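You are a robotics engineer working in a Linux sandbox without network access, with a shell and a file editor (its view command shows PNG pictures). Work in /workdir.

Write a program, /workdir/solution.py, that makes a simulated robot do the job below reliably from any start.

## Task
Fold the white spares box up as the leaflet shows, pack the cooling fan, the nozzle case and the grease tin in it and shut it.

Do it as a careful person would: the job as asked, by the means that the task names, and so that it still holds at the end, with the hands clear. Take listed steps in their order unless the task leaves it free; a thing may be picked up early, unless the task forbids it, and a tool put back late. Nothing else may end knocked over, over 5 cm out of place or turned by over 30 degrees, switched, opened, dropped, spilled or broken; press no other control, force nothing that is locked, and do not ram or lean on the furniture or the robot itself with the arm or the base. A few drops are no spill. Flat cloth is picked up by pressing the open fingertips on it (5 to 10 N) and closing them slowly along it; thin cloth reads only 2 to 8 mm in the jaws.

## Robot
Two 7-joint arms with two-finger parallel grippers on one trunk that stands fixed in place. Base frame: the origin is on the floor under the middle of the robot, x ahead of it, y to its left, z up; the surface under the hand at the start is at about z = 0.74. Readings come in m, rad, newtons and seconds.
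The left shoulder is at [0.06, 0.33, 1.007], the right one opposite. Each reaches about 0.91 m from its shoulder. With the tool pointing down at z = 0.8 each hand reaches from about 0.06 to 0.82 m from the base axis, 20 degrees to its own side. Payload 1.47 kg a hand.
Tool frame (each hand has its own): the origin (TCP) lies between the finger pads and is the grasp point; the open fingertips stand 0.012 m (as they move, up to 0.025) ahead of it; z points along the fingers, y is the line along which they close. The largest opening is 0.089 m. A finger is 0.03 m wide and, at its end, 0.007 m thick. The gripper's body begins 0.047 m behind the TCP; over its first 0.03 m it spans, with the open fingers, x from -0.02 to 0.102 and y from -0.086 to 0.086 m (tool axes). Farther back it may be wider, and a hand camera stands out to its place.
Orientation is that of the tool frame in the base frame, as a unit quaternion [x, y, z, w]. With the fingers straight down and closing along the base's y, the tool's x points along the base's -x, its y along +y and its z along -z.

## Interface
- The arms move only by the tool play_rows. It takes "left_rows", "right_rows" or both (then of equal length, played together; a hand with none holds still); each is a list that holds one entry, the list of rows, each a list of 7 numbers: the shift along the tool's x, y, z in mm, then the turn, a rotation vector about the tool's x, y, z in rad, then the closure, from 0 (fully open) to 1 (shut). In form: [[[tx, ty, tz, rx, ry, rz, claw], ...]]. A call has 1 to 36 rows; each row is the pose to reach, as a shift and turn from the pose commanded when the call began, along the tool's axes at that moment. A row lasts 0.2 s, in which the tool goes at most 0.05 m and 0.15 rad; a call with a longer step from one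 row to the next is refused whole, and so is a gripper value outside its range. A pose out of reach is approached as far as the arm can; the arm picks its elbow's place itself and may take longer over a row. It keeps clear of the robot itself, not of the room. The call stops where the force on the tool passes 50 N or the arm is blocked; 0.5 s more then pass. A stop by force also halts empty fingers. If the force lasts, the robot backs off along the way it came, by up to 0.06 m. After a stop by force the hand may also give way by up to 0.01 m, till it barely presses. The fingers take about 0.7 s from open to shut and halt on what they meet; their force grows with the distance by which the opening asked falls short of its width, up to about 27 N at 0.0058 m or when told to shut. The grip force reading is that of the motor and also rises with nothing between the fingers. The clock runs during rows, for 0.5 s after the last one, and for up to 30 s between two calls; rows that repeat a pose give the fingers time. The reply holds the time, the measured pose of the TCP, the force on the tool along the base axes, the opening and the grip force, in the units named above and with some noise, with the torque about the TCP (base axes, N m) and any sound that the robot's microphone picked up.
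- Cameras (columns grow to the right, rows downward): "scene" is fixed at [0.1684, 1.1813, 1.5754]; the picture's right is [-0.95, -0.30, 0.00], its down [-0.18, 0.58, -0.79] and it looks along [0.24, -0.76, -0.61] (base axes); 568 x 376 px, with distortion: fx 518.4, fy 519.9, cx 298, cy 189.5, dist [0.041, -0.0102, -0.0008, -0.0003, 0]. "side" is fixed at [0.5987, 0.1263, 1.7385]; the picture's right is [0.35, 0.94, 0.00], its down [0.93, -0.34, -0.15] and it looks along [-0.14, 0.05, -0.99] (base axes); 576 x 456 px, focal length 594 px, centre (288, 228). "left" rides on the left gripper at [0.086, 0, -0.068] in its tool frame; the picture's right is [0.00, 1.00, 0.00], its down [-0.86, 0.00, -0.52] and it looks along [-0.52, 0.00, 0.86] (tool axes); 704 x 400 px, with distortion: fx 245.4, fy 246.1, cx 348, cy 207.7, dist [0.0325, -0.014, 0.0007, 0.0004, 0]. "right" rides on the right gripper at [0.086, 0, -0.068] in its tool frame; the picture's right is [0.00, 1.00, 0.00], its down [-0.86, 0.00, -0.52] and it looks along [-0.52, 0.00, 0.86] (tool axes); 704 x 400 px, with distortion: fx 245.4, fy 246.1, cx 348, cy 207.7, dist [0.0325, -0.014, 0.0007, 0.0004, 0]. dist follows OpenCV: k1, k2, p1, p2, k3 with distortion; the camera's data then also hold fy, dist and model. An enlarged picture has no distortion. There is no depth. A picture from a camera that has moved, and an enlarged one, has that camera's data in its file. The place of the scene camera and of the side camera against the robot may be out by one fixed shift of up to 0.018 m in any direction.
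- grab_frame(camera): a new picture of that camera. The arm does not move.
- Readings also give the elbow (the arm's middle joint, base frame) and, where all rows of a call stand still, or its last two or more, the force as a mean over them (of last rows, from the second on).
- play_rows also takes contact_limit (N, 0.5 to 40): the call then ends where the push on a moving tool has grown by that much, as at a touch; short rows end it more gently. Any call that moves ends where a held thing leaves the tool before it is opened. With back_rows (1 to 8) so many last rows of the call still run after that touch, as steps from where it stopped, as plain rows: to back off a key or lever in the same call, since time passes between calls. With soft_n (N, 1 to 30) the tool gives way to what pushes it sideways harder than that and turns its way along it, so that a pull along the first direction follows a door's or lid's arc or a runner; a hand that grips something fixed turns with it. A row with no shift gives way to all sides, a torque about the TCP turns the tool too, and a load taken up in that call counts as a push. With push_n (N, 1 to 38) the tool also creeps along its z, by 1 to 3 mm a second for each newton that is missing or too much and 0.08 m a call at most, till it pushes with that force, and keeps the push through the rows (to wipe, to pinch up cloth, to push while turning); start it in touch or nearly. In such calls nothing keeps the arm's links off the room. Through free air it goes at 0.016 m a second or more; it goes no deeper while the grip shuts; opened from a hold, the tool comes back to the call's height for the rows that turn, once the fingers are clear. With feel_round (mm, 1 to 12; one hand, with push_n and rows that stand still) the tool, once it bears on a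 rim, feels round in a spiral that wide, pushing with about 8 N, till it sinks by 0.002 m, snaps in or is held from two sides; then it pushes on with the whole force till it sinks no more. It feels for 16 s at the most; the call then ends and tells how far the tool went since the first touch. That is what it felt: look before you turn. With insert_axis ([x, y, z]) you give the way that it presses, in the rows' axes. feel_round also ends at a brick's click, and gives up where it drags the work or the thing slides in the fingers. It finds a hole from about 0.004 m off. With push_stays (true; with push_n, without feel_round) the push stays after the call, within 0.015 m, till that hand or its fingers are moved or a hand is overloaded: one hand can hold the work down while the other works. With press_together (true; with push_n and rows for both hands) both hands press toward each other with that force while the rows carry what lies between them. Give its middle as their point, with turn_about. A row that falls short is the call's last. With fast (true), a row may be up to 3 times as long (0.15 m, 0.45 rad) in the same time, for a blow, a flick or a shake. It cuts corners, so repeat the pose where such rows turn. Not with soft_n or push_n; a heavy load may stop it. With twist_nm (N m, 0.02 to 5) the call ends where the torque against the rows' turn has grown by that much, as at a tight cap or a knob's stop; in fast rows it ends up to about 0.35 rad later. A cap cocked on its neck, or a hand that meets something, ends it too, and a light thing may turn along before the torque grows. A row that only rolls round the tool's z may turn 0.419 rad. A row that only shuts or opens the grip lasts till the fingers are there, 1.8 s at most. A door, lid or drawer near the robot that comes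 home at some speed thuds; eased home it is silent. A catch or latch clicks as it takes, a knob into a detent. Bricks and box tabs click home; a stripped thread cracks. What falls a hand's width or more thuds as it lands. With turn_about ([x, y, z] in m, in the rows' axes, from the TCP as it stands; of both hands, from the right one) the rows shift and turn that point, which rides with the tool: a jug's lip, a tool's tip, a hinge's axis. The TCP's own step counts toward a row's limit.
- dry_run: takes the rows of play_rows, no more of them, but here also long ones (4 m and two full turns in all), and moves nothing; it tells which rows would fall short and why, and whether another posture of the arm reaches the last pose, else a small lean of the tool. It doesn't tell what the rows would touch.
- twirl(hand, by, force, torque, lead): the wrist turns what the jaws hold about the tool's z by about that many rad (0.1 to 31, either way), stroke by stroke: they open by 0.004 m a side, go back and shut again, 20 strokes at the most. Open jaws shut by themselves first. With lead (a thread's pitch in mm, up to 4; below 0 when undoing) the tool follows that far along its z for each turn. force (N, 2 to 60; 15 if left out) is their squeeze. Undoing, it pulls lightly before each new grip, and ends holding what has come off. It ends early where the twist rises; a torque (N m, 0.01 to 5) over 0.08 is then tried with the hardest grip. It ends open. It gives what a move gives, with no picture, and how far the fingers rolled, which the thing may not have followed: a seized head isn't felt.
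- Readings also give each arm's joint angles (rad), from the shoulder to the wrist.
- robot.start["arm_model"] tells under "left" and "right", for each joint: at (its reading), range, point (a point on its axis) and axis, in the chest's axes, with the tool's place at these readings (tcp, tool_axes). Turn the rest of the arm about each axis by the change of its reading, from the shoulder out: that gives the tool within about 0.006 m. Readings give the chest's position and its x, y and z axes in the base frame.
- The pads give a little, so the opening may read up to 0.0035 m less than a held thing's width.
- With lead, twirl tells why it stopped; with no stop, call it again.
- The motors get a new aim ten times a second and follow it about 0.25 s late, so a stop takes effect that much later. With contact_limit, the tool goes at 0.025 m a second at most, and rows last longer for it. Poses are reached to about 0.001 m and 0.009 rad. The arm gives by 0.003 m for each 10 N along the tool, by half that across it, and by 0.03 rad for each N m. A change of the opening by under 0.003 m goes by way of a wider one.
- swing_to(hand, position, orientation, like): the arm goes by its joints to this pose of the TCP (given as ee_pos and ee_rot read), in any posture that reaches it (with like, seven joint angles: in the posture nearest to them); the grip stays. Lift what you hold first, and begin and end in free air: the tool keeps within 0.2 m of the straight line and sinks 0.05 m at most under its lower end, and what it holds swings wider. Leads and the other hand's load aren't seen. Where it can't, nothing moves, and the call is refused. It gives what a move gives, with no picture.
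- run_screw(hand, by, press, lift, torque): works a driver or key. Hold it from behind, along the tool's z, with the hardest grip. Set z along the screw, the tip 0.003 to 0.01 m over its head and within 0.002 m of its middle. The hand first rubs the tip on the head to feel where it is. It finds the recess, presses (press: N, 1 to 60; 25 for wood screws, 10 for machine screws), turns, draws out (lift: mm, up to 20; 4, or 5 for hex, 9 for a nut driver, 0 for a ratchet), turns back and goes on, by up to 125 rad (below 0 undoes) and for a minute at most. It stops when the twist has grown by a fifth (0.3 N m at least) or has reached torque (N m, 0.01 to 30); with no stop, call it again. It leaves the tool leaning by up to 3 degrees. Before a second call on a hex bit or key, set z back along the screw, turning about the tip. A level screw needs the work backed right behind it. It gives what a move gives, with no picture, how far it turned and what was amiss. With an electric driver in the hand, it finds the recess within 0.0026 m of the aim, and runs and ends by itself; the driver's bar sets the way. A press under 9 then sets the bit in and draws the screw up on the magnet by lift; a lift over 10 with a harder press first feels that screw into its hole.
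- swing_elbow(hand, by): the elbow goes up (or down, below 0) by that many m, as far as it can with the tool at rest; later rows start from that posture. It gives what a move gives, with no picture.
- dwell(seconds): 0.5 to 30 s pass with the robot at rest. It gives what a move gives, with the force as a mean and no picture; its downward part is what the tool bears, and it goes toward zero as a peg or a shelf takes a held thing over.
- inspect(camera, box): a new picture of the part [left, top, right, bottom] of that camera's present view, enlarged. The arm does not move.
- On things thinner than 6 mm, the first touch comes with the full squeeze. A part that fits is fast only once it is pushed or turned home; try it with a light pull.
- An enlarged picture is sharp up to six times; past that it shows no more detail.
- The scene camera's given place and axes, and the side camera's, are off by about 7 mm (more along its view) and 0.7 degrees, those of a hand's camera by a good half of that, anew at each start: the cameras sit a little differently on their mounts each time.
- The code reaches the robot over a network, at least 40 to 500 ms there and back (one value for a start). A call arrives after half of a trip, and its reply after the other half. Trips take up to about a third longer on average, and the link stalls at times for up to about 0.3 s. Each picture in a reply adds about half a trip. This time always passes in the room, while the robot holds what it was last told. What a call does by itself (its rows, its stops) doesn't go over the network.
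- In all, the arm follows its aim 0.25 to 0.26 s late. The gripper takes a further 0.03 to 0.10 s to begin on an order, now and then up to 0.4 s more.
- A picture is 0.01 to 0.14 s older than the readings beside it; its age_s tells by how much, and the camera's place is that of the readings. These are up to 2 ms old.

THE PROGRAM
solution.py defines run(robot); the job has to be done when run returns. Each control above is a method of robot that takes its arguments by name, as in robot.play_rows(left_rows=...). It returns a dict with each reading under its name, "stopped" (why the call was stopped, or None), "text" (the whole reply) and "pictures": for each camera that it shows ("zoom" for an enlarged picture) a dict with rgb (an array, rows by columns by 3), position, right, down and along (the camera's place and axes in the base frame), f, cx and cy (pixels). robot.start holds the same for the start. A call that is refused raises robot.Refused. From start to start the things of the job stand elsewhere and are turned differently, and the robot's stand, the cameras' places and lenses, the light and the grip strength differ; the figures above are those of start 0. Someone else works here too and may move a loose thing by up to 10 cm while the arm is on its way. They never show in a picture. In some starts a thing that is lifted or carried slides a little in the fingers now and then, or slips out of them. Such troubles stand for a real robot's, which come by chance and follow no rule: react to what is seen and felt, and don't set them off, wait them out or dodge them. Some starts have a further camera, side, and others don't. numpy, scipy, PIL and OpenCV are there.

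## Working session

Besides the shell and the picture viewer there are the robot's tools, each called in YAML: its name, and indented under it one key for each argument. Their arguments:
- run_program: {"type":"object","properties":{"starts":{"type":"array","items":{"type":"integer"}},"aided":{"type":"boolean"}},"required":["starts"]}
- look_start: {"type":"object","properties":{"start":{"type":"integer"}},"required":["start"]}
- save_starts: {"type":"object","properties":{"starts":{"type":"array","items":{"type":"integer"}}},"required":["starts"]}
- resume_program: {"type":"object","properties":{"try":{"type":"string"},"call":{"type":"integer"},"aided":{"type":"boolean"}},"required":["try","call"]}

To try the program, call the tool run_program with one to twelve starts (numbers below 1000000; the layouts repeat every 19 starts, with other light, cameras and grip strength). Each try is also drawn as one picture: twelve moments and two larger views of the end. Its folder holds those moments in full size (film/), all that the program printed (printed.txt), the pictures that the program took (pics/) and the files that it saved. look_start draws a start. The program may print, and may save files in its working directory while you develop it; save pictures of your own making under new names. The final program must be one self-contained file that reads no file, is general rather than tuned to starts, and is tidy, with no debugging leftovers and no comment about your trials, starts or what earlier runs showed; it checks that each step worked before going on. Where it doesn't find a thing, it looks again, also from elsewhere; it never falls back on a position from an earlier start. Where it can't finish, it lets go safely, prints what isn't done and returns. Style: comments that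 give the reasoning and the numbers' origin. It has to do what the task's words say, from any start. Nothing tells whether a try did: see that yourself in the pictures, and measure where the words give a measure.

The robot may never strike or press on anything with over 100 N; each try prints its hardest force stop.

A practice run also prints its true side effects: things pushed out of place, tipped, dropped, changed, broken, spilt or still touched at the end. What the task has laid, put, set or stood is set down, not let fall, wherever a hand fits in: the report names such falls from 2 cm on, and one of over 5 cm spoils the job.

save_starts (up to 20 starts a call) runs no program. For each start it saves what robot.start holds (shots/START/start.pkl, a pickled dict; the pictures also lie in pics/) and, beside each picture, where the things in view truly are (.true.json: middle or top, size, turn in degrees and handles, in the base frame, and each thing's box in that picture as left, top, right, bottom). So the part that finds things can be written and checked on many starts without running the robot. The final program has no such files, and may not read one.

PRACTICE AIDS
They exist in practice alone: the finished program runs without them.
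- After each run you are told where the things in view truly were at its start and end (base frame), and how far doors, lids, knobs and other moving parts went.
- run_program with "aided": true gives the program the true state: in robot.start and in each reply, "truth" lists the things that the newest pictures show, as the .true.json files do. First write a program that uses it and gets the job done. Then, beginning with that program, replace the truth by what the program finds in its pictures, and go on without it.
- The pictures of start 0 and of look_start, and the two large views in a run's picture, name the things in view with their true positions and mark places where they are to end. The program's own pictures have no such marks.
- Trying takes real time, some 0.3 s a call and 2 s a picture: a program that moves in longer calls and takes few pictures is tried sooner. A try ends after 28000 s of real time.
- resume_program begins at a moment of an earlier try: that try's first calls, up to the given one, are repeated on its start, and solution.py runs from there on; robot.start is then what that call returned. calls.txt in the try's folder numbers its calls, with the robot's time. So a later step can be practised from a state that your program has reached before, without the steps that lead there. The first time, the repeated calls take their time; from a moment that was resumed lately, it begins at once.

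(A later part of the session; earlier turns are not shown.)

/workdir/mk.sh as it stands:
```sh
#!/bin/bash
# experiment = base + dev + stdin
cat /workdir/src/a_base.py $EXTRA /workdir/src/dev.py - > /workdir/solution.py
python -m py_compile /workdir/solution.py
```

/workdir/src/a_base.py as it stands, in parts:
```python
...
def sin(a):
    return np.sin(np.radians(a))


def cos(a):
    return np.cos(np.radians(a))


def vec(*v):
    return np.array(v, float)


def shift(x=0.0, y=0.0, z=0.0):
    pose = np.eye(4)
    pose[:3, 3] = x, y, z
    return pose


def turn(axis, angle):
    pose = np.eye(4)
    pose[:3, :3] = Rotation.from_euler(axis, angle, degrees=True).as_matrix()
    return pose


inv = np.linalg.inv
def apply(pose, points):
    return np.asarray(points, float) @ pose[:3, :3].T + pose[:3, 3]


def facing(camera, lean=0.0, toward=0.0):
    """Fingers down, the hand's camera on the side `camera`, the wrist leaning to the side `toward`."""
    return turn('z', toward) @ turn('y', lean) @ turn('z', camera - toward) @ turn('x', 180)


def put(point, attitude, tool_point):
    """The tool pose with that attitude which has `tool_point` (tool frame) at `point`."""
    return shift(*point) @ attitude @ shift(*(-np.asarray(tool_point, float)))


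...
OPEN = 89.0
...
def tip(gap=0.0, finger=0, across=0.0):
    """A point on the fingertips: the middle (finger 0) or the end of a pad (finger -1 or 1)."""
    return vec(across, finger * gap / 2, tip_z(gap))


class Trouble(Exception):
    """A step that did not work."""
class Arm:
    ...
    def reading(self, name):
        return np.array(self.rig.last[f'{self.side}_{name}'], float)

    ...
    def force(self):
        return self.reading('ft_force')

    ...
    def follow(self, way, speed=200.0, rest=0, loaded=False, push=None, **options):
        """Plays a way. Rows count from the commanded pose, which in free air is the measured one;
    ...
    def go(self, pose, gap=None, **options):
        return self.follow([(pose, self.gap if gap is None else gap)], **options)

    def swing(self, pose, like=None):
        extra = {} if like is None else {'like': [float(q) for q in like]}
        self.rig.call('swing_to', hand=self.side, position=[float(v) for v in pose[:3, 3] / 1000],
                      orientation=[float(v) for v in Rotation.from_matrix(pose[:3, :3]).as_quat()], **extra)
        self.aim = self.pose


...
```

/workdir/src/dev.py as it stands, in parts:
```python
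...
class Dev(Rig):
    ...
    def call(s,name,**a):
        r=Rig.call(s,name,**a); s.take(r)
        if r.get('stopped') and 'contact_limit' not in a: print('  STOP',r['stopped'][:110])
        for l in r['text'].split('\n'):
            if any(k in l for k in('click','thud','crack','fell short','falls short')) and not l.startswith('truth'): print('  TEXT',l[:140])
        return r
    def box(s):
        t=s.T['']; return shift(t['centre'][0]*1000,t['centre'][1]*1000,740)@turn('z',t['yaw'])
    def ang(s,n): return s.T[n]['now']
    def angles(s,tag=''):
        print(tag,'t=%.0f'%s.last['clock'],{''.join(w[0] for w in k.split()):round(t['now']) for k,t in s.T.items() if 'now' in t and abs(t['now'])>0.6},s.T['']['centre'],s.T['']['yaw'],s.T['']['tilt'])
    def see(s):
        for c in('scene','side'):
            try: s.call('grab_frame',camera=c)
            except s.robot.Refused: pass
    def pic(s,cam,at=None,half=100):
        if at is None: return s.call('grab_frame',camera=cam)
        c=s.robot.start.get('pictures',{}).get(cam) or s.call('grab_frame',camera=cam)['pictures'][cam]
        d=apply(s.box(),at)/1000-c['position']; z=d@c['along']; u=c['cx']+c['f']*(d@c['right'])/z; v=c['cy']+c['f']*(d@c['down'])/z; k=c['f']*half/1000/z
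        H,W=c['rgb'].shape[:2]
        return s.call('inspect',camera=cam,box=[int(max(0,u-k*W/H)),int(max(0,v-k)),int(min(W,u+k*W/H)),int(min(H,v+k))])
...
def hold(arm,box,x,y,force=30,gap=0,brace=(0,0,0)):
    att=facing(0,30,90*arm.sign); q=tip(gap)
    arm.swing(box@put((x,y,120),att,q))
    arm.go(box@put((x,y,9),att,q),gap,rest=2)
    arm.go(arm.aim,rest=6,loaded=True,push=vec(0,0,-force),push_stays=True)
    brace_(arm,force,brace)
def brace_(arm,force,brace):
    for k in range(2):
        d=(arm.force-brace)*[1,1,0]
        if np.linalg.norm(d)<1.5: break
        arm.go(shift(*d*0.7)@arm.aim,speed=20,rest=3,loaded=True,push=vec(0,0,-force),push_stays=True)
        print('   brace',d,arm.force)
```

resume_program:
  try: "026_start11"
  call: 24
  aided: true

```text
start 11: the program ran to its end; ended at 559 s after 47 calls; force stops 0; side effects: spares box is still touched; picture: runs/032_start11/film.png
truly, at the start (base frame, m): white spares box middle [0.421, 0.008, 0.741], turned 1.0 degrees; cooling fan middle [0.449, -0.218, 0.75], turned 128.0 degrees; white spares box inside top [0.421, 0.01, 0.743], turned 1.0 degrees; nozzle case middle [0.314, -0.221, 0.75], turned -115.0 degrees; grease tin middle [0.62, -0.158, 0.75], turned -40.0 degrees; white spares box back wall middle [0.42, 0.114, 0.741], turned to -0.0 degrees (shut 90.0, open 0.0); white spares box right side middle [0.538, 0.009, 0.741], turned to 0.0 degrees (shut 90.0, open 0.0); white spares box right back ear middle [0.536, 0.115, 0.741], turned to 0.0 degrees (shut 90.0, open 0.0); white spares box lid middle [0.419, 0.215, 0.741], turned to 0.0 degrees (shut 90.0, open 0.0); white spares box front wall middle [0.423, -0.098, 0.741], turned to -0.0 degrees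 (shut 90.0, open 0.0); white spares box left side middle [0.305, 0.007, 0.741], turned to 0.0 degrees (shut 90.0, open 0.0); white spares box left back ear middle [0.304, 0.113, 0.741], turned to 0.0 degrees (shut 90.0, open 0.0); leaflet middle [0.703, 0.144, 0.873], turned -89.0 degrees; white spares box right lid wing middle [0.525, 0.219, 0.741], turned to 0.0 degrees (shut 90.0, open 0.0); white spares box right front ear middle [0.539, -0.098, 0.741], turned to -0.0 degrees (shut 90.0, open 0.0); white spares box wall top middle [0.423, -0.126, 0.741], turned to -0.0 degrees (shut 90.0, open 0.0)
truly, at the end (base frame, m): white spares box middle [0.423, 0.008, 0.741], turned -1.0 degrees; cooling fan middle [0.449, -0.218, 0.75], turned 128.0 degrees; white spares box inside top [0.423, 0.009, 0.743], turned -1.0 degrees; nozzle case middle [0.314, -0.221, 0.75], turned -115.0 degrees; grease tin middle [0.62, -0.158, 0.75], turned -40.0 degrees; white spares box left side middle [0.332, 0.009, 0.766], turned to 90.5 degrees (shut 90.0, open 0.0); white spares box front wall middle [0.422, -0.099, 0.742], turned to 0.1 degrees (shut 90.0, open 0.0); white spares box left back ear middle [0.321, 0.112, 0.766], turned to -25.4 degrees (shut 90.0, open 0.0); white spares box wall top middle [0.422, -0.126, 0.742], turned to -0.0 degrees (shut 90.0, open 0.0); white spares box inner wall middle [0.422, -0.154, 0.742], turned to -0.0 degrees (shut 90.0, open 0.0); white spares box left front ear middle [0.318, -0.096, 0.766], turned to -25.4 degrees (shut 90.0, open 0.0); white spares box right front ear middle [0.538, -0.101, 0.742], turned to 0.0 degrees (shut 90.0, open 0.0); white spares box right side middle [0.539, 0.006, 0.742], turned to 0.1 degrees (shut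 90.0, open 0.0); white spares box back wall middle [0.424, 0.114, 0.742], turned to 0.1 degrees (shut 90.0, open 0.0); white spares box left lid wing middle [0.32, 0.219, 0.742], turned to 0.0 degrees (shut 90.0, open 0.0); white spares box right back ear middle [0.54, 0.112, 0.742], turned to 0.1 degrees (shut 90.0, open 0.0)
truly, parts that move: white spares box back wall turns from 90 (shut) to 0 (open) degrees: -0 at the start, -0 to 0.1 on the way, 0.1 at the end; white spares box right side turns from 90 (shut) to 0 (open) degrees: 0 at the start, 0 to 0.1 on the way, 0.1 at the end; white spares box right back ear turns from 90 (shut) to 0 (open) degrees: 0 at the start, 0 to 0.1 on the way, 0.1 at the end; white spares box lid turns from 90 (shut) to 0 (open) degrees: 0 at the start, -0.1 to 0 on the way, -0.1 at the end; white spares box front wall turns from 90 (shut) to 0 (open) degrees: -0 at the start, -0 to 0.1 on the way, 0.1 at the end; white spares box left side turns from 90 (shut) to 0 (open) degrees: 0 at the start, 0 to 151.4 on the way, 90.5 at the end; white spares box left back ear turns from 90 (shut) to 0 (open) degrees: 0 at the start, -47.6 to 0 on the way, -25.4 at the end; white spares box right lid wing turns from 90 (shut) to 0 (open) degrees: 0 at the start, 0 to 0 on the way, 0 at the end
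rest 68.2 0.0 0.0 [-0.4 -0.2] | 
133 0 1: max 131.5 0.0 0.0 [-2.6  1.1] | rest 70.0 0.0 0.0 [ 0.5 -1.1] | later 70.0 0.0 0.0 [0.4 0.2] | 
133 0 4: max 130.6 0.0 0.0 [-2.7  0.1] | rest 76.2 0.0 0.0 [0.  0.3] | later 76.2 0.0 0.0 [-0.4 -0.4] | 
133 30 1: max 131.4 0.0 0.0 [-2.7  0.3] | held 131.4 0.0 0.0 [-2.9  0.9] | rest 78.0 0.0 0.0 [ 0.2 -0.4] | later 78.0 0.0 0.0 [-0.1  0.4] | 
133 120 1: max 131.8 0.0 0.0 [-1.7  0.4] | held 131.7 0.0 0.0 [-1.6  1.5] | rest 78.2 0.0 0.0 [-0.8  0.1] | later 78.2 0.0 0.0 [-0.6 -0.5] | 
140 30 1: max 136.8 -4.3 -4.3 [-4.5  4.4] | held 137.0 -5.1 -5.1 [-4.2  3.4] | rest 81.6 -0.9 -0.9 [0.5 0. ] | later 81.6 -0.8 -0.9 [-0.1 -0.1] | 
146 30 1: max 140.4 -11.5 -11.5 [-6.7  6.2] | held 140.9 -13.2 -13.2 [-5.5  4.4] | rest 84.0 -0.8 -0.9 [-0.2  0.3] | later 84.0 -0.8 -0.8 [0.2 0. ] | 
152 30 1: max 145.5 -23.0 -23.0 [-9.3 11.8] | held 147.9 -33.6 -33.5 [-6.   7.5] | rest 88.3 -16.8 -16.8 [-0.1 -1.3] | later 88.2 -16.8 -16.8 [0.5 0.5] | 
152 60 1: max 146.5 -28.1 -28.1 [-4.8  7.4] | held 146.7 -29.5 -29.5 [-5.7  6.2] | rest 88.3 -16.9 -16.9 [0.1 0.3] | later 88.2 -16.9 -16.9 [0.7 0.1] | 
158 30 1: max 148.3 -33.7 -33.6 [-7.7  9.7] | held 151.4 -47.6 -47.6 [-6.1  8.3] | rest 90.5 -25.4 -25.4 [-0.3 -0.5] | later 90.5 -25.4 -25.4 [-0.2  0.3] |
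```

```bash
cd /workdir; cat > src/b_fold.py <<'E'

def edge_of(width, angle):
    """The lower corner of a panel's free edge in the panel's frame, folded up by `angle`."""
    return vec(-width * cos(angle) - 1.5 * sin(angle), 0, 1.5 + width * sin(angle) - 1.5 * cos(angle))


def pad(side, back, roll=0.0, skew=0.0):
    return turn('z', side * skew) @ turn('y', -back) @ turn('x', -side * roll) @ facing(90 * side)


SHUT_TIP = np.array([(a, b * h, 25 - c) for a in (-15, 15) for b in (-1, 1) for h, c in ((6, 0), (12.5, 10), (12.5, 22))])


def touching(point, normal, att):
    """The pose in which the shut fingers touch a card's face, whose middle plane passes `point`."""
    reach = np.max(-(apply(att, SHUT_TIP) - apply(att, tip())) @ normal)
    return put(point + (1.5 + reach) * normal, att, tip())


def flick(g, arm, frame, width, side, name, top=45, force=9):
    finger = -side
    frame = frame @ shift(y=-15 * side)
    corner, other = tip(OPEN, finger, -15), tip(OPEN, finger, 15)
    att = pad(side, 5, -2, 3)
    inward = frame[:3, 0]
    def rep(tag):
        a = g.ang(name)
        print(tag, apply(inv(frame) @ arm.pose, corner)[[0, 2]], (frame[:3, :3].T @ arm.force)[[0, 2]], a, end=' | ')
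    arm.follow([(frame @ put((-width - 7, 0, 40), att, corner), OPEN), frame @ put((-width - 7, 0, 4), att, corner)], speed=120, rest=1)
    arm.go(arm.aim, loaded=True, rest=4, push=vec(0, 0, -5))
    z0 = apply(inv(frame) @ arm.pose, corner)[2]
    if z0 > 2.5:
        raise Trouble('landed on something %.1f' % z0)
    arm.go(shift(z=-1) @ arm.aim, loaded=True, rest=7, push=inward * force)
    rep('edge')
    slack = arm.force[2] * 0.3
    arm.go(shift(z=7 + slack) @ arm.aim, loaded=True, speed=15, rest=1, push=inward * force)
    rep('lift')
    high = apply(inv(frame) @ arm.pose, corner)[2] - z0
    roll = np.degrees(np.arcsin(np.clip((high + 0.5) / 30, 0.1, 0.3)))
    c = apply(inv(frame) @ arm.aim, corner)
    arm.follow([frame @ put(c, pad(side, 5, roll - 2, 3), corner), frame @ put(c + [0, 0, 1], pad(side, 8, roll, 1), corner),
                frame @ put(c + [0, 0, 2], pad(side, 12, roll, -1), corner)], loaded=True, push=inward * force)
    rep('roll')
    base = arm.aim
    a0 = np.degrees(np.arcsin(8 / width))
    way = [shift(*frame[:3, :3] @ (edge_of(width, a) - edge_of(width, a0))) @ base for a in np.linspace(a0, top, 9)[1:]]
    arm.follow(way, loaded=True)
    rep('up'); print()
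    return arm.force @ inward < -1.5


def arc(frame, width, side, start, end, depth=9, narrow=30):
    way = []
    for a in np.linspace(start, end, int(abs(end - start) / 8) + 2):
        back = np.interp(a, [110, 150], [12, -3])
        m = max(a, 78)
        gap = np.interp(a, [60, 110], [OPEN, narrow])
        point = edge_of(width, a) - depth * vec(-cos(m), 0, sin(m))
        way.append((frame @ put(point, pad(side, back), tip(gap, -side)), gap))
    return way


def fold_panel(g, arm, place, width, side, name, end, wait, force=9):
    for k in range(3):
        F = g.box() @ place
        P = F @ put((-width - 7, 0, 90 if k == 0 else 45), pad(side, 5, -2, 3), tip(OPEN, -side))
        if k == 0: arm.swing(P)
        else: arm.go(P, OPEN)
        if flick(g, arm, F, width, side, name, force=force): break
    else:
        raise Trouble('no lift')
    F = g.box() @ place
    arm.aim = shift(*F[:3, 0] * 5) @ arm.pose
    arm.follow(arc(F, width, side, 58, end), loaded=True, speed=50, rest=1)
    if wait: g.call('dwell', seconds=wait)
    g.angles('held'); print(F[:3, :3].T @ arm.force)
    arm.follow([p for p, _ in arc(F, width, side, end, 75, narrow=30)][1:-2] + [F @ put((-25, 0, 100), pad(side, 5), tip(arm.gap, -side))], speed=80, loaded=True, rest=1)
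    g.angles('off')


def ear_way(box, sx, sy, stand, end, att):
    """sx, sy: the corner; stand: the side's angle."""
    up, inward, out = vec(sx * cos(stand), 0, sin(stand)), vec(-sx * sin(stand), 0, cos(stand)), vec(0, sy, 0)
    root = vec(sx * 91.5, sy * 78.5, 1.5)
    return [box @ touching(root + 9 * up + 36 * (out * cos(e) + inward * sin(e)), out * sin(e) - inward * cos(e), att)
            for e in np.linspace(-35, end, 16)]


def fold_ear(g, arm, sx, sy, end=145):
    way = ear_way(g.box(), sx, sy, 86, end, facing(90 * sy))
    arm.follow([(shift(z=85) @ way[0], 0)]); arm.go(way[0], 0, speed=100)
    arm.follow(way, loaded=True, speed=80, rest=10); g.angles('ear')
    arm.follow(way[-2:-9:-2] + [shift(z=85) @ way[-9]], speed=100)


def roll_over(g, arm):
    s = -1
    place = shift(0, -81.5, 0) @ turn('z', 90)
    def rep(tag):
        a = [round(g.ang(n)) for n in ('front wall', 'wall top', 'inner wall', 'left front ear', 'right front ear', 'left side', 'right side')]
        print(tag, apply(inv(F) @ arm.pose, tip())[[0, 2]], 'F', (F[:3, :3].T @ arm.force)[[0, 2]], 'w%.1f' % arm.width, 'g', arm.reading('grip_force'), a, 'phi', sum(a[:3]) - 90)
    for k in range(3):
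        F = g.box() @ place
        arm.go(F @ put((-110, 0, 90 if k == 0 else 60), pad(s, 5, -2, 3), tip(OPEN, -s)), OPEN)
        if flick(g, arm, F, 103.5, s, 'front wall', top=35, force=7): break
    else:
        raise Trouble('no lift')
    F = g.box() @ place
    arm.aim = shift(*F[:3, 0] * 3) @ arm.pose
    way = [F @ put(edge_of(100, a) - 11 * vec(-cos(max(a, 78)), 0, sin(max(a, 78))), pad(s, 12), tip(OPEN, -s)) for a in np.linspace(45, 100, 8)]
    for phi, gap in ((30, 70), (45, 55), (55, 45)):
        way.append((F @ put(vec(2 + 40 * sin(phi) - 1.5 * cos(phi), 0, 53 + 40 * cos(phi) + 1.5 * sin(phi)), pad(s, 12), tip(gap, -s)), gap))
    arm.follow(way, loaded=True, speed=60, rest=5); rep('A')
    arm.follow([F @ put((0, 0, 118), pad(s, 12), tip(45, -s))], speed=80, rest=1); rep('off')
    S = lambda x, z, back=12: (F @ put((x, 0, z), pad(s, back), tip()), 0)
    arm.follow([S(-85, 120), S(-85, 62)], speed=100); rep('behind')
    arm.follow([S(-50, 70), S(-16, 80)], speed=60, loaded=True); rep('S0')
    for phi in (30, 60, 80, 100, 115, 130):
        c = vec(np.interp(phi, [0, 90], [3, 7]), 0, np.interp(phi, [0, 90], [54, 52]))
        p = c + 35 * vec(sin(phi), 0, cos(phi))
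        arm.follow([F @ touching(p, vec(-cos(phi), 0, sin(phi)), pad(s, np.interp(phi, [90, 140], [12, 0])))], speed=40, loaded=True, rest=1); rep('S %d' % phi)
        if np.linalg.norm(arm.force) > 20: raise Trouble('jam')
    g.call('dwell', seconds=8); rep('held')
    arm.follow([S(45, 55, 0), S(30, 80, 0), S(5, 115, 0)], speed=60, rest=2); rep('off')
    A = lambda x, z, back, gap: (F @ put((x, 0, z), pad(s, back), tip(gap, -s)), gap)
    arm.follow([A(-70, 105, 30, OPEN), A(-70, 65, 45, OPEN), A(-36, 28, 45, OPEN)], speed=100); rep('ready')
    arm.follow([A(-15, 31, 45, OPEN), A(-0.5, 29, 45, OPEN)], speed=40, loaded=True); rep('wall')
    def L(phi):
        d = np.interp(phi, [60, 180], [36, 28])
        b = vec(6.5, 0, 51) + d * vec(sin(phi), 0, cos(phi)) + 1.5 * vec(-cos(phi), 0, sin(phi))
        back = np.interp(phi, [60, 90, 180], [46, 35, 0])
        gap = (b[0] + 1) / cos(back)
        return (F @ put(b, pad(s, back), tip(gap, s)), gap)
    for phi in (55, 80, 100, 120, 140, 155, 170, 180):
        arm.follow([L(phi)], speed=30, loaded=True, rest=1); rep('L %d' % phi)
    arm.go(arm.aim, 0, loaded=True, rest=4); rep('shut')
    g.pic('right')
    arm.go(arm.aim, 40, loaded=True, rest=4); rep('open')
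    arm.go(shift(z=70) @ arm.aim, 40, loaded=True, rest=4); rep('up')
    g.pic('right')


def unhold(arm):
    arm.go(shift(z=35) @ arm.pose, speed=50); arm.go(shift(0, 60 * arm.sign, 130) @ arm.pose)
E
EXTRA=src/b_fold.py ./mk.sh <<'E'
def run(robot):
    g=Dev(robot); g.see(); box=g.box()
    hold(g.right,box,0,-55,8); R=g.right
    R.go(shift(0,35,0)@R.aim,loaded=True,speed=20,rest=2,push=vec(0,0,-6),push_stays=True)
    R.go(R.aim,loaded=True,rest=5,push=vec(0,0,-32),push_stays=True); brace_(R,32,box[:3,0]*4)
    fold_panel(g,g.left,shift(-91.5,25,0),49.5,1,'left side',149,30)
    brace_(R,32,-box[:3,0]*4)
    fold_panel(g,g.left,shift(91.5,25,0)@turn('z',180),49.5,-1,'right side',149,30)
    for sx in(1,-1): fold_ear(g,g.left,sx,1)
    unhold(R)
    hold(g.left,g.box(),0,35,30,brace=-box[:3,1]*3)
    R.swing(g.box()@put((110,-120,110),facing(-90),tip()))
    for sx in(1,-1): fold_ear(g,R,sx,-1)
    g.angles('ears')
    roll_over(g,R)
E
```

```text
(no output)
```

run_program:
  starts: [11]
  aided: true

```text
start 11: the program crashed; ended at 244 s after 77 calls; force stops 0; side effects: spares box is still touched; spares box inner is still touched; picture: runs/033_start11/film.png
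truly, at the start (base frame, m): white spares box middle [0.421, 0.008, 0.741], turned 1.0 degrees; cooling fan middle [0.449, -0.218, 0.75], turned 128.0 degrees; white spares box inside top [0.421, 0.01, 0.743], turned 1.0 degrees; nozzle case middle [0.314, -0.221, 0.75], turned -115.0 degrees; grease tin middle [0.62, -0.158, 0.75], turned -40.0 degrees; white spares box back wall middle [0.42, 0.114, 0.741], turned to -0.0 degrees (shut 90.0, open 0.0); white spares box right side middle [0.538, 0.009, 0.741], turned to 0.0 degrees (shut 90.0, open 0.0); white spares box right back ear middle [0.536, 0.115, 0.741], turned to 0.0 degrees (shut 90.0, open 0.0); white spares box lid middle [0.419, 0.215, 0.741], turned to 0.0 degrees (shut 90.0, open 0.0); white spares box front wall middle [0.423, -0.098, 0.741], turned to -0.0 degrees (shut 90.0, open 0.0); white spares box left side middle [0.305, 0.007, 0.741], turned to 0.0 degrees (shut 90.0, open 0.0); white spares box left back ear middle [0.304, 0.113, 0.741], turned to 0.0 degrees (shut 90.0, open 0.0); leaflet middle [0.703, 0.144, 0.873], turned -89.0 degrees; white spares box right lid wing middle [0.525, 0.219, 0.741], turned to 0.0 degrees (shut 90.0, open 0.0); white spares box right front ear middle [0.539, -0.098, 0.741], turned to -0.0 degrees (shut 90.0, open 0.0); white spares box wall top middle [0.423, -0.126, 0.741], turned to -0.0 degrees (shut 90.0, open 0.0)
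truly, at the end (base frame, m): white spares box middle [0.424, 0.033, 0.741], turned 0.0 degrees; cooling fan middle [0.449, -0.218, 0.75], turned 128.0 degrees; white spares box inside top [0.423, 0.034, 0.743], turned 0.0 degrees; nozzle case middle [0.314, -0.221, 0.75], turned -115.0 degrees; grease tin middle [0.62, -0.158, 0.75], turned -40.0 degrees; white spares box inner wall middle [0.424, -0.016, 0.796], turned to 29.9 degrees (shut 90.0, open 0.0); white spares box wall top middle [0.424, -0.043, 0.792], turned to 51.7 degrees (shut 90.0, open 0.0); white spares box back wall middle [0.423, 0.139, 0.741], turned to 0.2 degrees (shut 90.0, open 0.0); white spares box front wall middle [0.424, -0.047, 0.766], turned to 93.7 degrees (shut 90.0, open 0.0); white spares box left back ear middle [0.354, 0.116, 0.77], turned to 77.6 degrees (shut 90.0, open 0.0); white spares box right back ear middle [0.492, 0.119, 0.77], turned to 75.1 degrees (shut 90.0, open 0.0); white spares box left front ear middle [0.355, -0.034, 0.77], turned to 114.5 degrees (shut 90.0, open 0.0); white spares box right front ear middle [0.493, -0.033, 0.77], turned to 114.5 degrees (shut 90.0, open 0.0); white spares box right side middle [0.519, 0.034, 0.766], turned to 81.0 degrees (shut 90.0, open 0.0); white spares box left side middle [0.328, 0.032, 0.766], turned to 81.0 degrees (shut 90.0, open 0.0); white spares box lid middle [0.422, 0.24, 0.742], turned to -0.2 degrees (shut 90.0, open 0.0)
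truly, parts that move: white spares box back wall turns from 90 (shut) to 0 (open) degrees: -0 at the start, -0 to 0.2 on the way, 0.2 at the end; white spares box right side turns from 90 (shut) to 0 (open) degrees: 0 at the start, 0 to 140.8 on the way, 81 at the end; white spares box right back ear turns from 90 (shut) to 0 (open) degrees: 0 at the start, -12.9 to 136.6 on the way, 75.1 at the end; white spares box lid turns from 90 (shut) to 0 (open) degrees: 0 at the start, -0.2 to 0 on the way, -0.2 at the end; white spares box front wall turns from 90 (shut) to 0 (open) degrees: -0 at the start, -0 to 94 on the way, 93.7 at the end; white spares box left side turns from 90 (shut) to 0 (open) degrees: 0 at the start, 0 to 142.9 on the way, 81 at the end; white spares box left back ear turns from 90 (shut) to 0 (open) degrees: 0 at the start, -19 to 140.8 on the way, 77.6 at the end; white spares box right lid wing turns from 90 (shut) to 0 (open) degrees: 0 at the start, 0 to 0 on the way, 0 at the end
.741] 0.0 0
   brace [ 6.2 -0.1  0. ] [-1.9 -1.7 30.1]
   brace [ 2.1 -1.6  0. ] [-4.6  1.4 31.1]
edge [-48.6   0.5] [-10.7   0.9] 0.1 | lift [-48.1   5.6] [-9.7 -0.8] 6.1 | roll [-48.1   8.4] [-9.8 -0.5] 7.9 | up [-35.   35.6] [-8.9  2.1] 43.6 | 
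held t=127 {'rs': 141, 'rbe': -13, 'ls': 85, 'lbe': -8, 'rfe': -13, 'lfe': -8} [0.424, 0.035, 0.741] 1.0 0
[-4.9 -1.1  5.5]
off t=131 {'rs': 84, 'rbe': -1, 'ls': 85, 'lbe': -8, 'rfe': -1, 'lfe': -8} [0.424, 0.035, 0.741] 1.0 0
ear t=140 {'rs': 84, 'rbe': 137, 'ls': 85, 'lbe': -8, 'rfe': -1, 'lfe': -8} [0.424, 0.035, 0.741] 1.0 0
ear t=153 {'rs': 81, 'rbe': 75, 'ls': 85, 'lbe': 141, 'rfe': -1, 'lfe': -8} [0.424, 0.035, 0.741] 1.0 0
   brace [-9.   8.2  0. ] [-0.4 -4.  29.9]
ear t=181 {'rs': 84, 'rbe': 75, 'ls': 83, 'lbe': 78, 'rfe': 136, 'lfe': -8} [0.424, 0.031, 0.741] 0.0 0
ear t=194 {'rs': 82, 'rbe': 75, 'ls': 86, 'lbe': 78, 'rfe': 75, 'lfe': 137} [0.424, 0.031, 0.741] 0.0 0
ears t=197 {'rs': 82, 'rbe': 75, 'ls': 83, 'lbe': 78, 'rfe': 75, 'lfe': 76} [0.424, 0.031, 0.741] 0.0 0
edge [-105.8    0.5] [-5.   7.9] 0.1 | lift [-101.6    5.8] [-6.2 -1.4] 1.8 | roll [-91.6   9.6] [1.3 2. ] -0.0 | up [-74.8  60.3] [ 0.5 -0.2] -0.0 | 
edge [-104.3    0.5] [-3.6  7.3] -0.0 | lift [-102.4    5.9] [-5.6 -0.6] 1.9 | roll [-102.8    7.7] [-7.4  2.4] 2.5 | up [-83.   59.6] [-5.   0.4] 23.2 | 
A [56.7 81.6] F [-1.   4.3] w45.4 g 1.0 [94, 34, 13, 106, 106, 78, 77] phi 51
off [ 21.3 117.4] F [-0.1  0.1] w44.9 g 0.1 [48, 14, 1, 77, 76, 78, 77] phi -27
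behind [-82.7  62.7] F [0.1 0.1] w0.1 g 22.8 [48, 14, 1, 77, 76, 78, 77] phi -27
S0 [-16.3  81.3] F [-0.8  0.8] w0.1 g 22.7 [78, 17, 2, 86, 86, 77, 76] phi 7
S 30 [17.3 87.2] F [-2.   1.4] w0.1 g 22.8 [92, 23, 6, 96, 96, 77, 76] phi 31
S 60 [34.3 73.1] F [-2.3  2.5] w0.1 g 23.2 [94, 42, 12, 107, 106, 77, 77] phi 58
S 80 [40.3 62. ] F [-3.8  5.4] w0.1 g 22.3 [94, 56, 17, 114, 114, 80, 80] phi 77
S 100 [40.9 57.6] F [-8.3 18.3] w0.1 g 21.5 [94, 51, 30, 114, 114, 81, 81] phi 85
Traceback (most recent call last):
  File "solution.py", line 362, in run
    roll_over(g,R)
    ~~~~~~~~~^^^^^
  File "solution.py", line 282, in roll_over
    if np.linalg.norm(arm.force) > 20: raise Trouble('jam')
                                       ^^^^^^^^^^^^^^^^^^^^
<run_path>.Trouble: jam
```

```bash
cd /workdir && ls && cat src/a_base.py && cat mk.sh
```

```text
__pycache__
lib0.py
lib1.py
mk.sh
mont.py
pics
pv.py
runs
shots
solution.py
src
start0
t1.py
t2.py
t3.py
truth_dump.py
v
import numpy as np
import cv2
from scipy.spatial.transform import Rotation

# ---------------------------------------------------------------------------------------------
# Poses. Lengths are in mm and angles in degrees throughout; a pose is a 4 x 4 matrix.
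# ---------------------------------------------------------------------------------------------


def sin(a):
    return np.sin(np.radians(a))


def cos(a):
    return np.cos(np.radians(a))


def vec(*v):
    return np.array(v, float)


def shift(x=0.0, y=0.0, z=0.0):
    pose = np.eye(4)
    pose[:3, 3] = x, y, z
    return pose


def turn(axis, angle):
    pose = np.eye(4)
    pose[:3, :3] = Rotation.from_euler(axis, angle, degrees=True).as_matrix()
    return pose


inv = np.linalg.inv


def apply(pose, points):
    return np.asarray(points, float) @ pose[:3, :3].T + pose[:3, 3]


def facing(camera, lean=0.0, toward=0.0):
    """Fingers down, the hand's camera on the side `camera`, the wrist leaning to the side `toward`."""
    return turn('z', toward) @ turn('y', lean) @ turn('z', camera - toward) @ turn('x', 180)


def put(point, attitude, tool_point):
    """The tool pose with that attitude which has `tool_point` (tool frame) at `point`."""
    return shift(*point) @ attitude @ shift(*(-np.asarray(tool_point, float)))


# ---------------------------------------------------------------------------------------------
# The arms
# ---------------------------------------------------------------------------------------------
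OPEN = 89.0


def tip_z(gap):
    """How far the fingertips stand ahead of the TCP: they swing from 25 (shut) to 12 (open)."""
    return np.interp(gap, np.linspace(0, OPEN, 5), [25.0, 24.5, 22.3, 18.3, 12.0])


def tip(gap=0.0, finger=0, across=0.0):
    """A point on the fingertips: the middle (finger 0) or the end of a pad (finger -1 or 1)."""
    return vec(across, finger * gap / 2, tip_z(gap))


class Trouble(Exception):
    """A step that did not work."""


class Arm:
    def __init__(self, rig, side):
        self.rig, self.side = rig, side
        self.sign = 1 if side == 'left' else -1
        self.aim = self.pose
        self.gap = OPEN if self.width > 85 else self.width if self.width > 5 else 0.0

    def reading(self, name):
        return np.array(self.rig.last[f'{self.side}_{name}'], float)

    @property
    def pose(self):
        pose = shift(*self.reading('ee_pos') * 1000)
        pose[:3, :3] = Rotation.from_quat(self.reading('ee_rot')).as_matrix()
        return pose

    @property
    def force(self):
        return self.reading('ft_force')

    @property
    def width(self):
        return float(self.reading('grip_width')) * 1000

    def steps(self, way, speed):
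        """Cuts a way (poses, or pairs of pose and finger gap) into rows of 0.2 s; speed in mm/s."""
        out, here, gap = [], self.aim, self.gap
        for item in way:
            goal, new_gap = item if isinstance(item, tuple) else (item, gap)
            move = inv(here) @ goal
            spin = Rotation.from_matrix(move[:3, :3]).as_rotvec()
            angle = np.linalg.norm(spin)
            n = int(np.ceil(max(1, np.linalg.norm(move[:3, 3]) / (0.2 * speed) - 1e-6, angle / 0.13)))
            for k in np.arange(1, n + 1) / n:
                part = shift(*move[:3, 3] * k)
                part[:3, :3] = Rotation.from_rotvec(spin * k).as_matrix()
                out.append((here @ part, gap + (new_gap - gap) * k))
            here, gap = goal, new_gap
        return out

    def rows(self, steps):
        rows = []
        for pose, gap in steps:
            move = inv(self.aim) @ pose
            spin = Rotation.from_matrix(move[:3, :3]).as_rotvec()
            rows.append([float(v) for v in (*move[:3, 3], *spin, np.clip(1 - gap / OPEN, 0, 1))])
        return [rows]

    def follow(self, way, speed=200.0, rest=0, loaded=False, push=None, **options):
        """Plays a way. Rows count from the commanded pose, which in free air is the measured one;
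        `loaded` carries on from the last aim, so that a preload stays. `push` is a force vector
        in the base frame that the tool keeps up meanwhile. Returns whether it ran to its end."""
        if not loaded:
            self.aim = self.pose
        steps = self.steps(way, speed)
        steps += steps[-1:] * rest
        for first in range(0, len(steps), 36):
            part = steps[first:first + 36]
            if push is not None:
                size = float(np.linalg.norm(push))
                options.update(push_n=size, insert_axis=[float(v) for v in self.aim[:3, :3].T @ push / size])
            reply = self.rig.call('play_rows', **{f'{self.side}_rows': self.rows(part)}, **options)
            self.aim, self.gap = part[-1]
            if reply['stopped']:
                self.aim = self.pose
                return False
        return True

    def go(self, pose, gap=None, **options):
        return self.follow([(pose, self.gap if gap is None else gap)], **options)

    def swing(self, pose, like=None):
        extra = {} if like is None else {'like': [float(q) for q in like]}
        self.rig.call('swing_to', hand=self.side, position=[float(v) for v in pose[:3, 3] / 1000],
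                      orientation=[float(v) for v in Rotation.from_matrix(pose[:3, :3]).as_quat()], **extra)
        self.aim = self.pose


class Rig:
    def __init__(self, robot):
        self.robot, self.last = robot, robot.start
        self.left, self.right = Arm(self, 'left'), Arm(self, 'right')

    def call(self, name, **arguments):
        reply = getattr(self.robot, name)(**arguments)
        if 'left_ee_pos' in reply:
            self.last = reply
        return reply

#!/bin/bash
# experiment = base + dev + stdin
cat /workdir/src/a_base.py $EXTRA /workdir/src/dev.py - > /workdir/solution.py
python -m py_compile /workdir/solution.py
```

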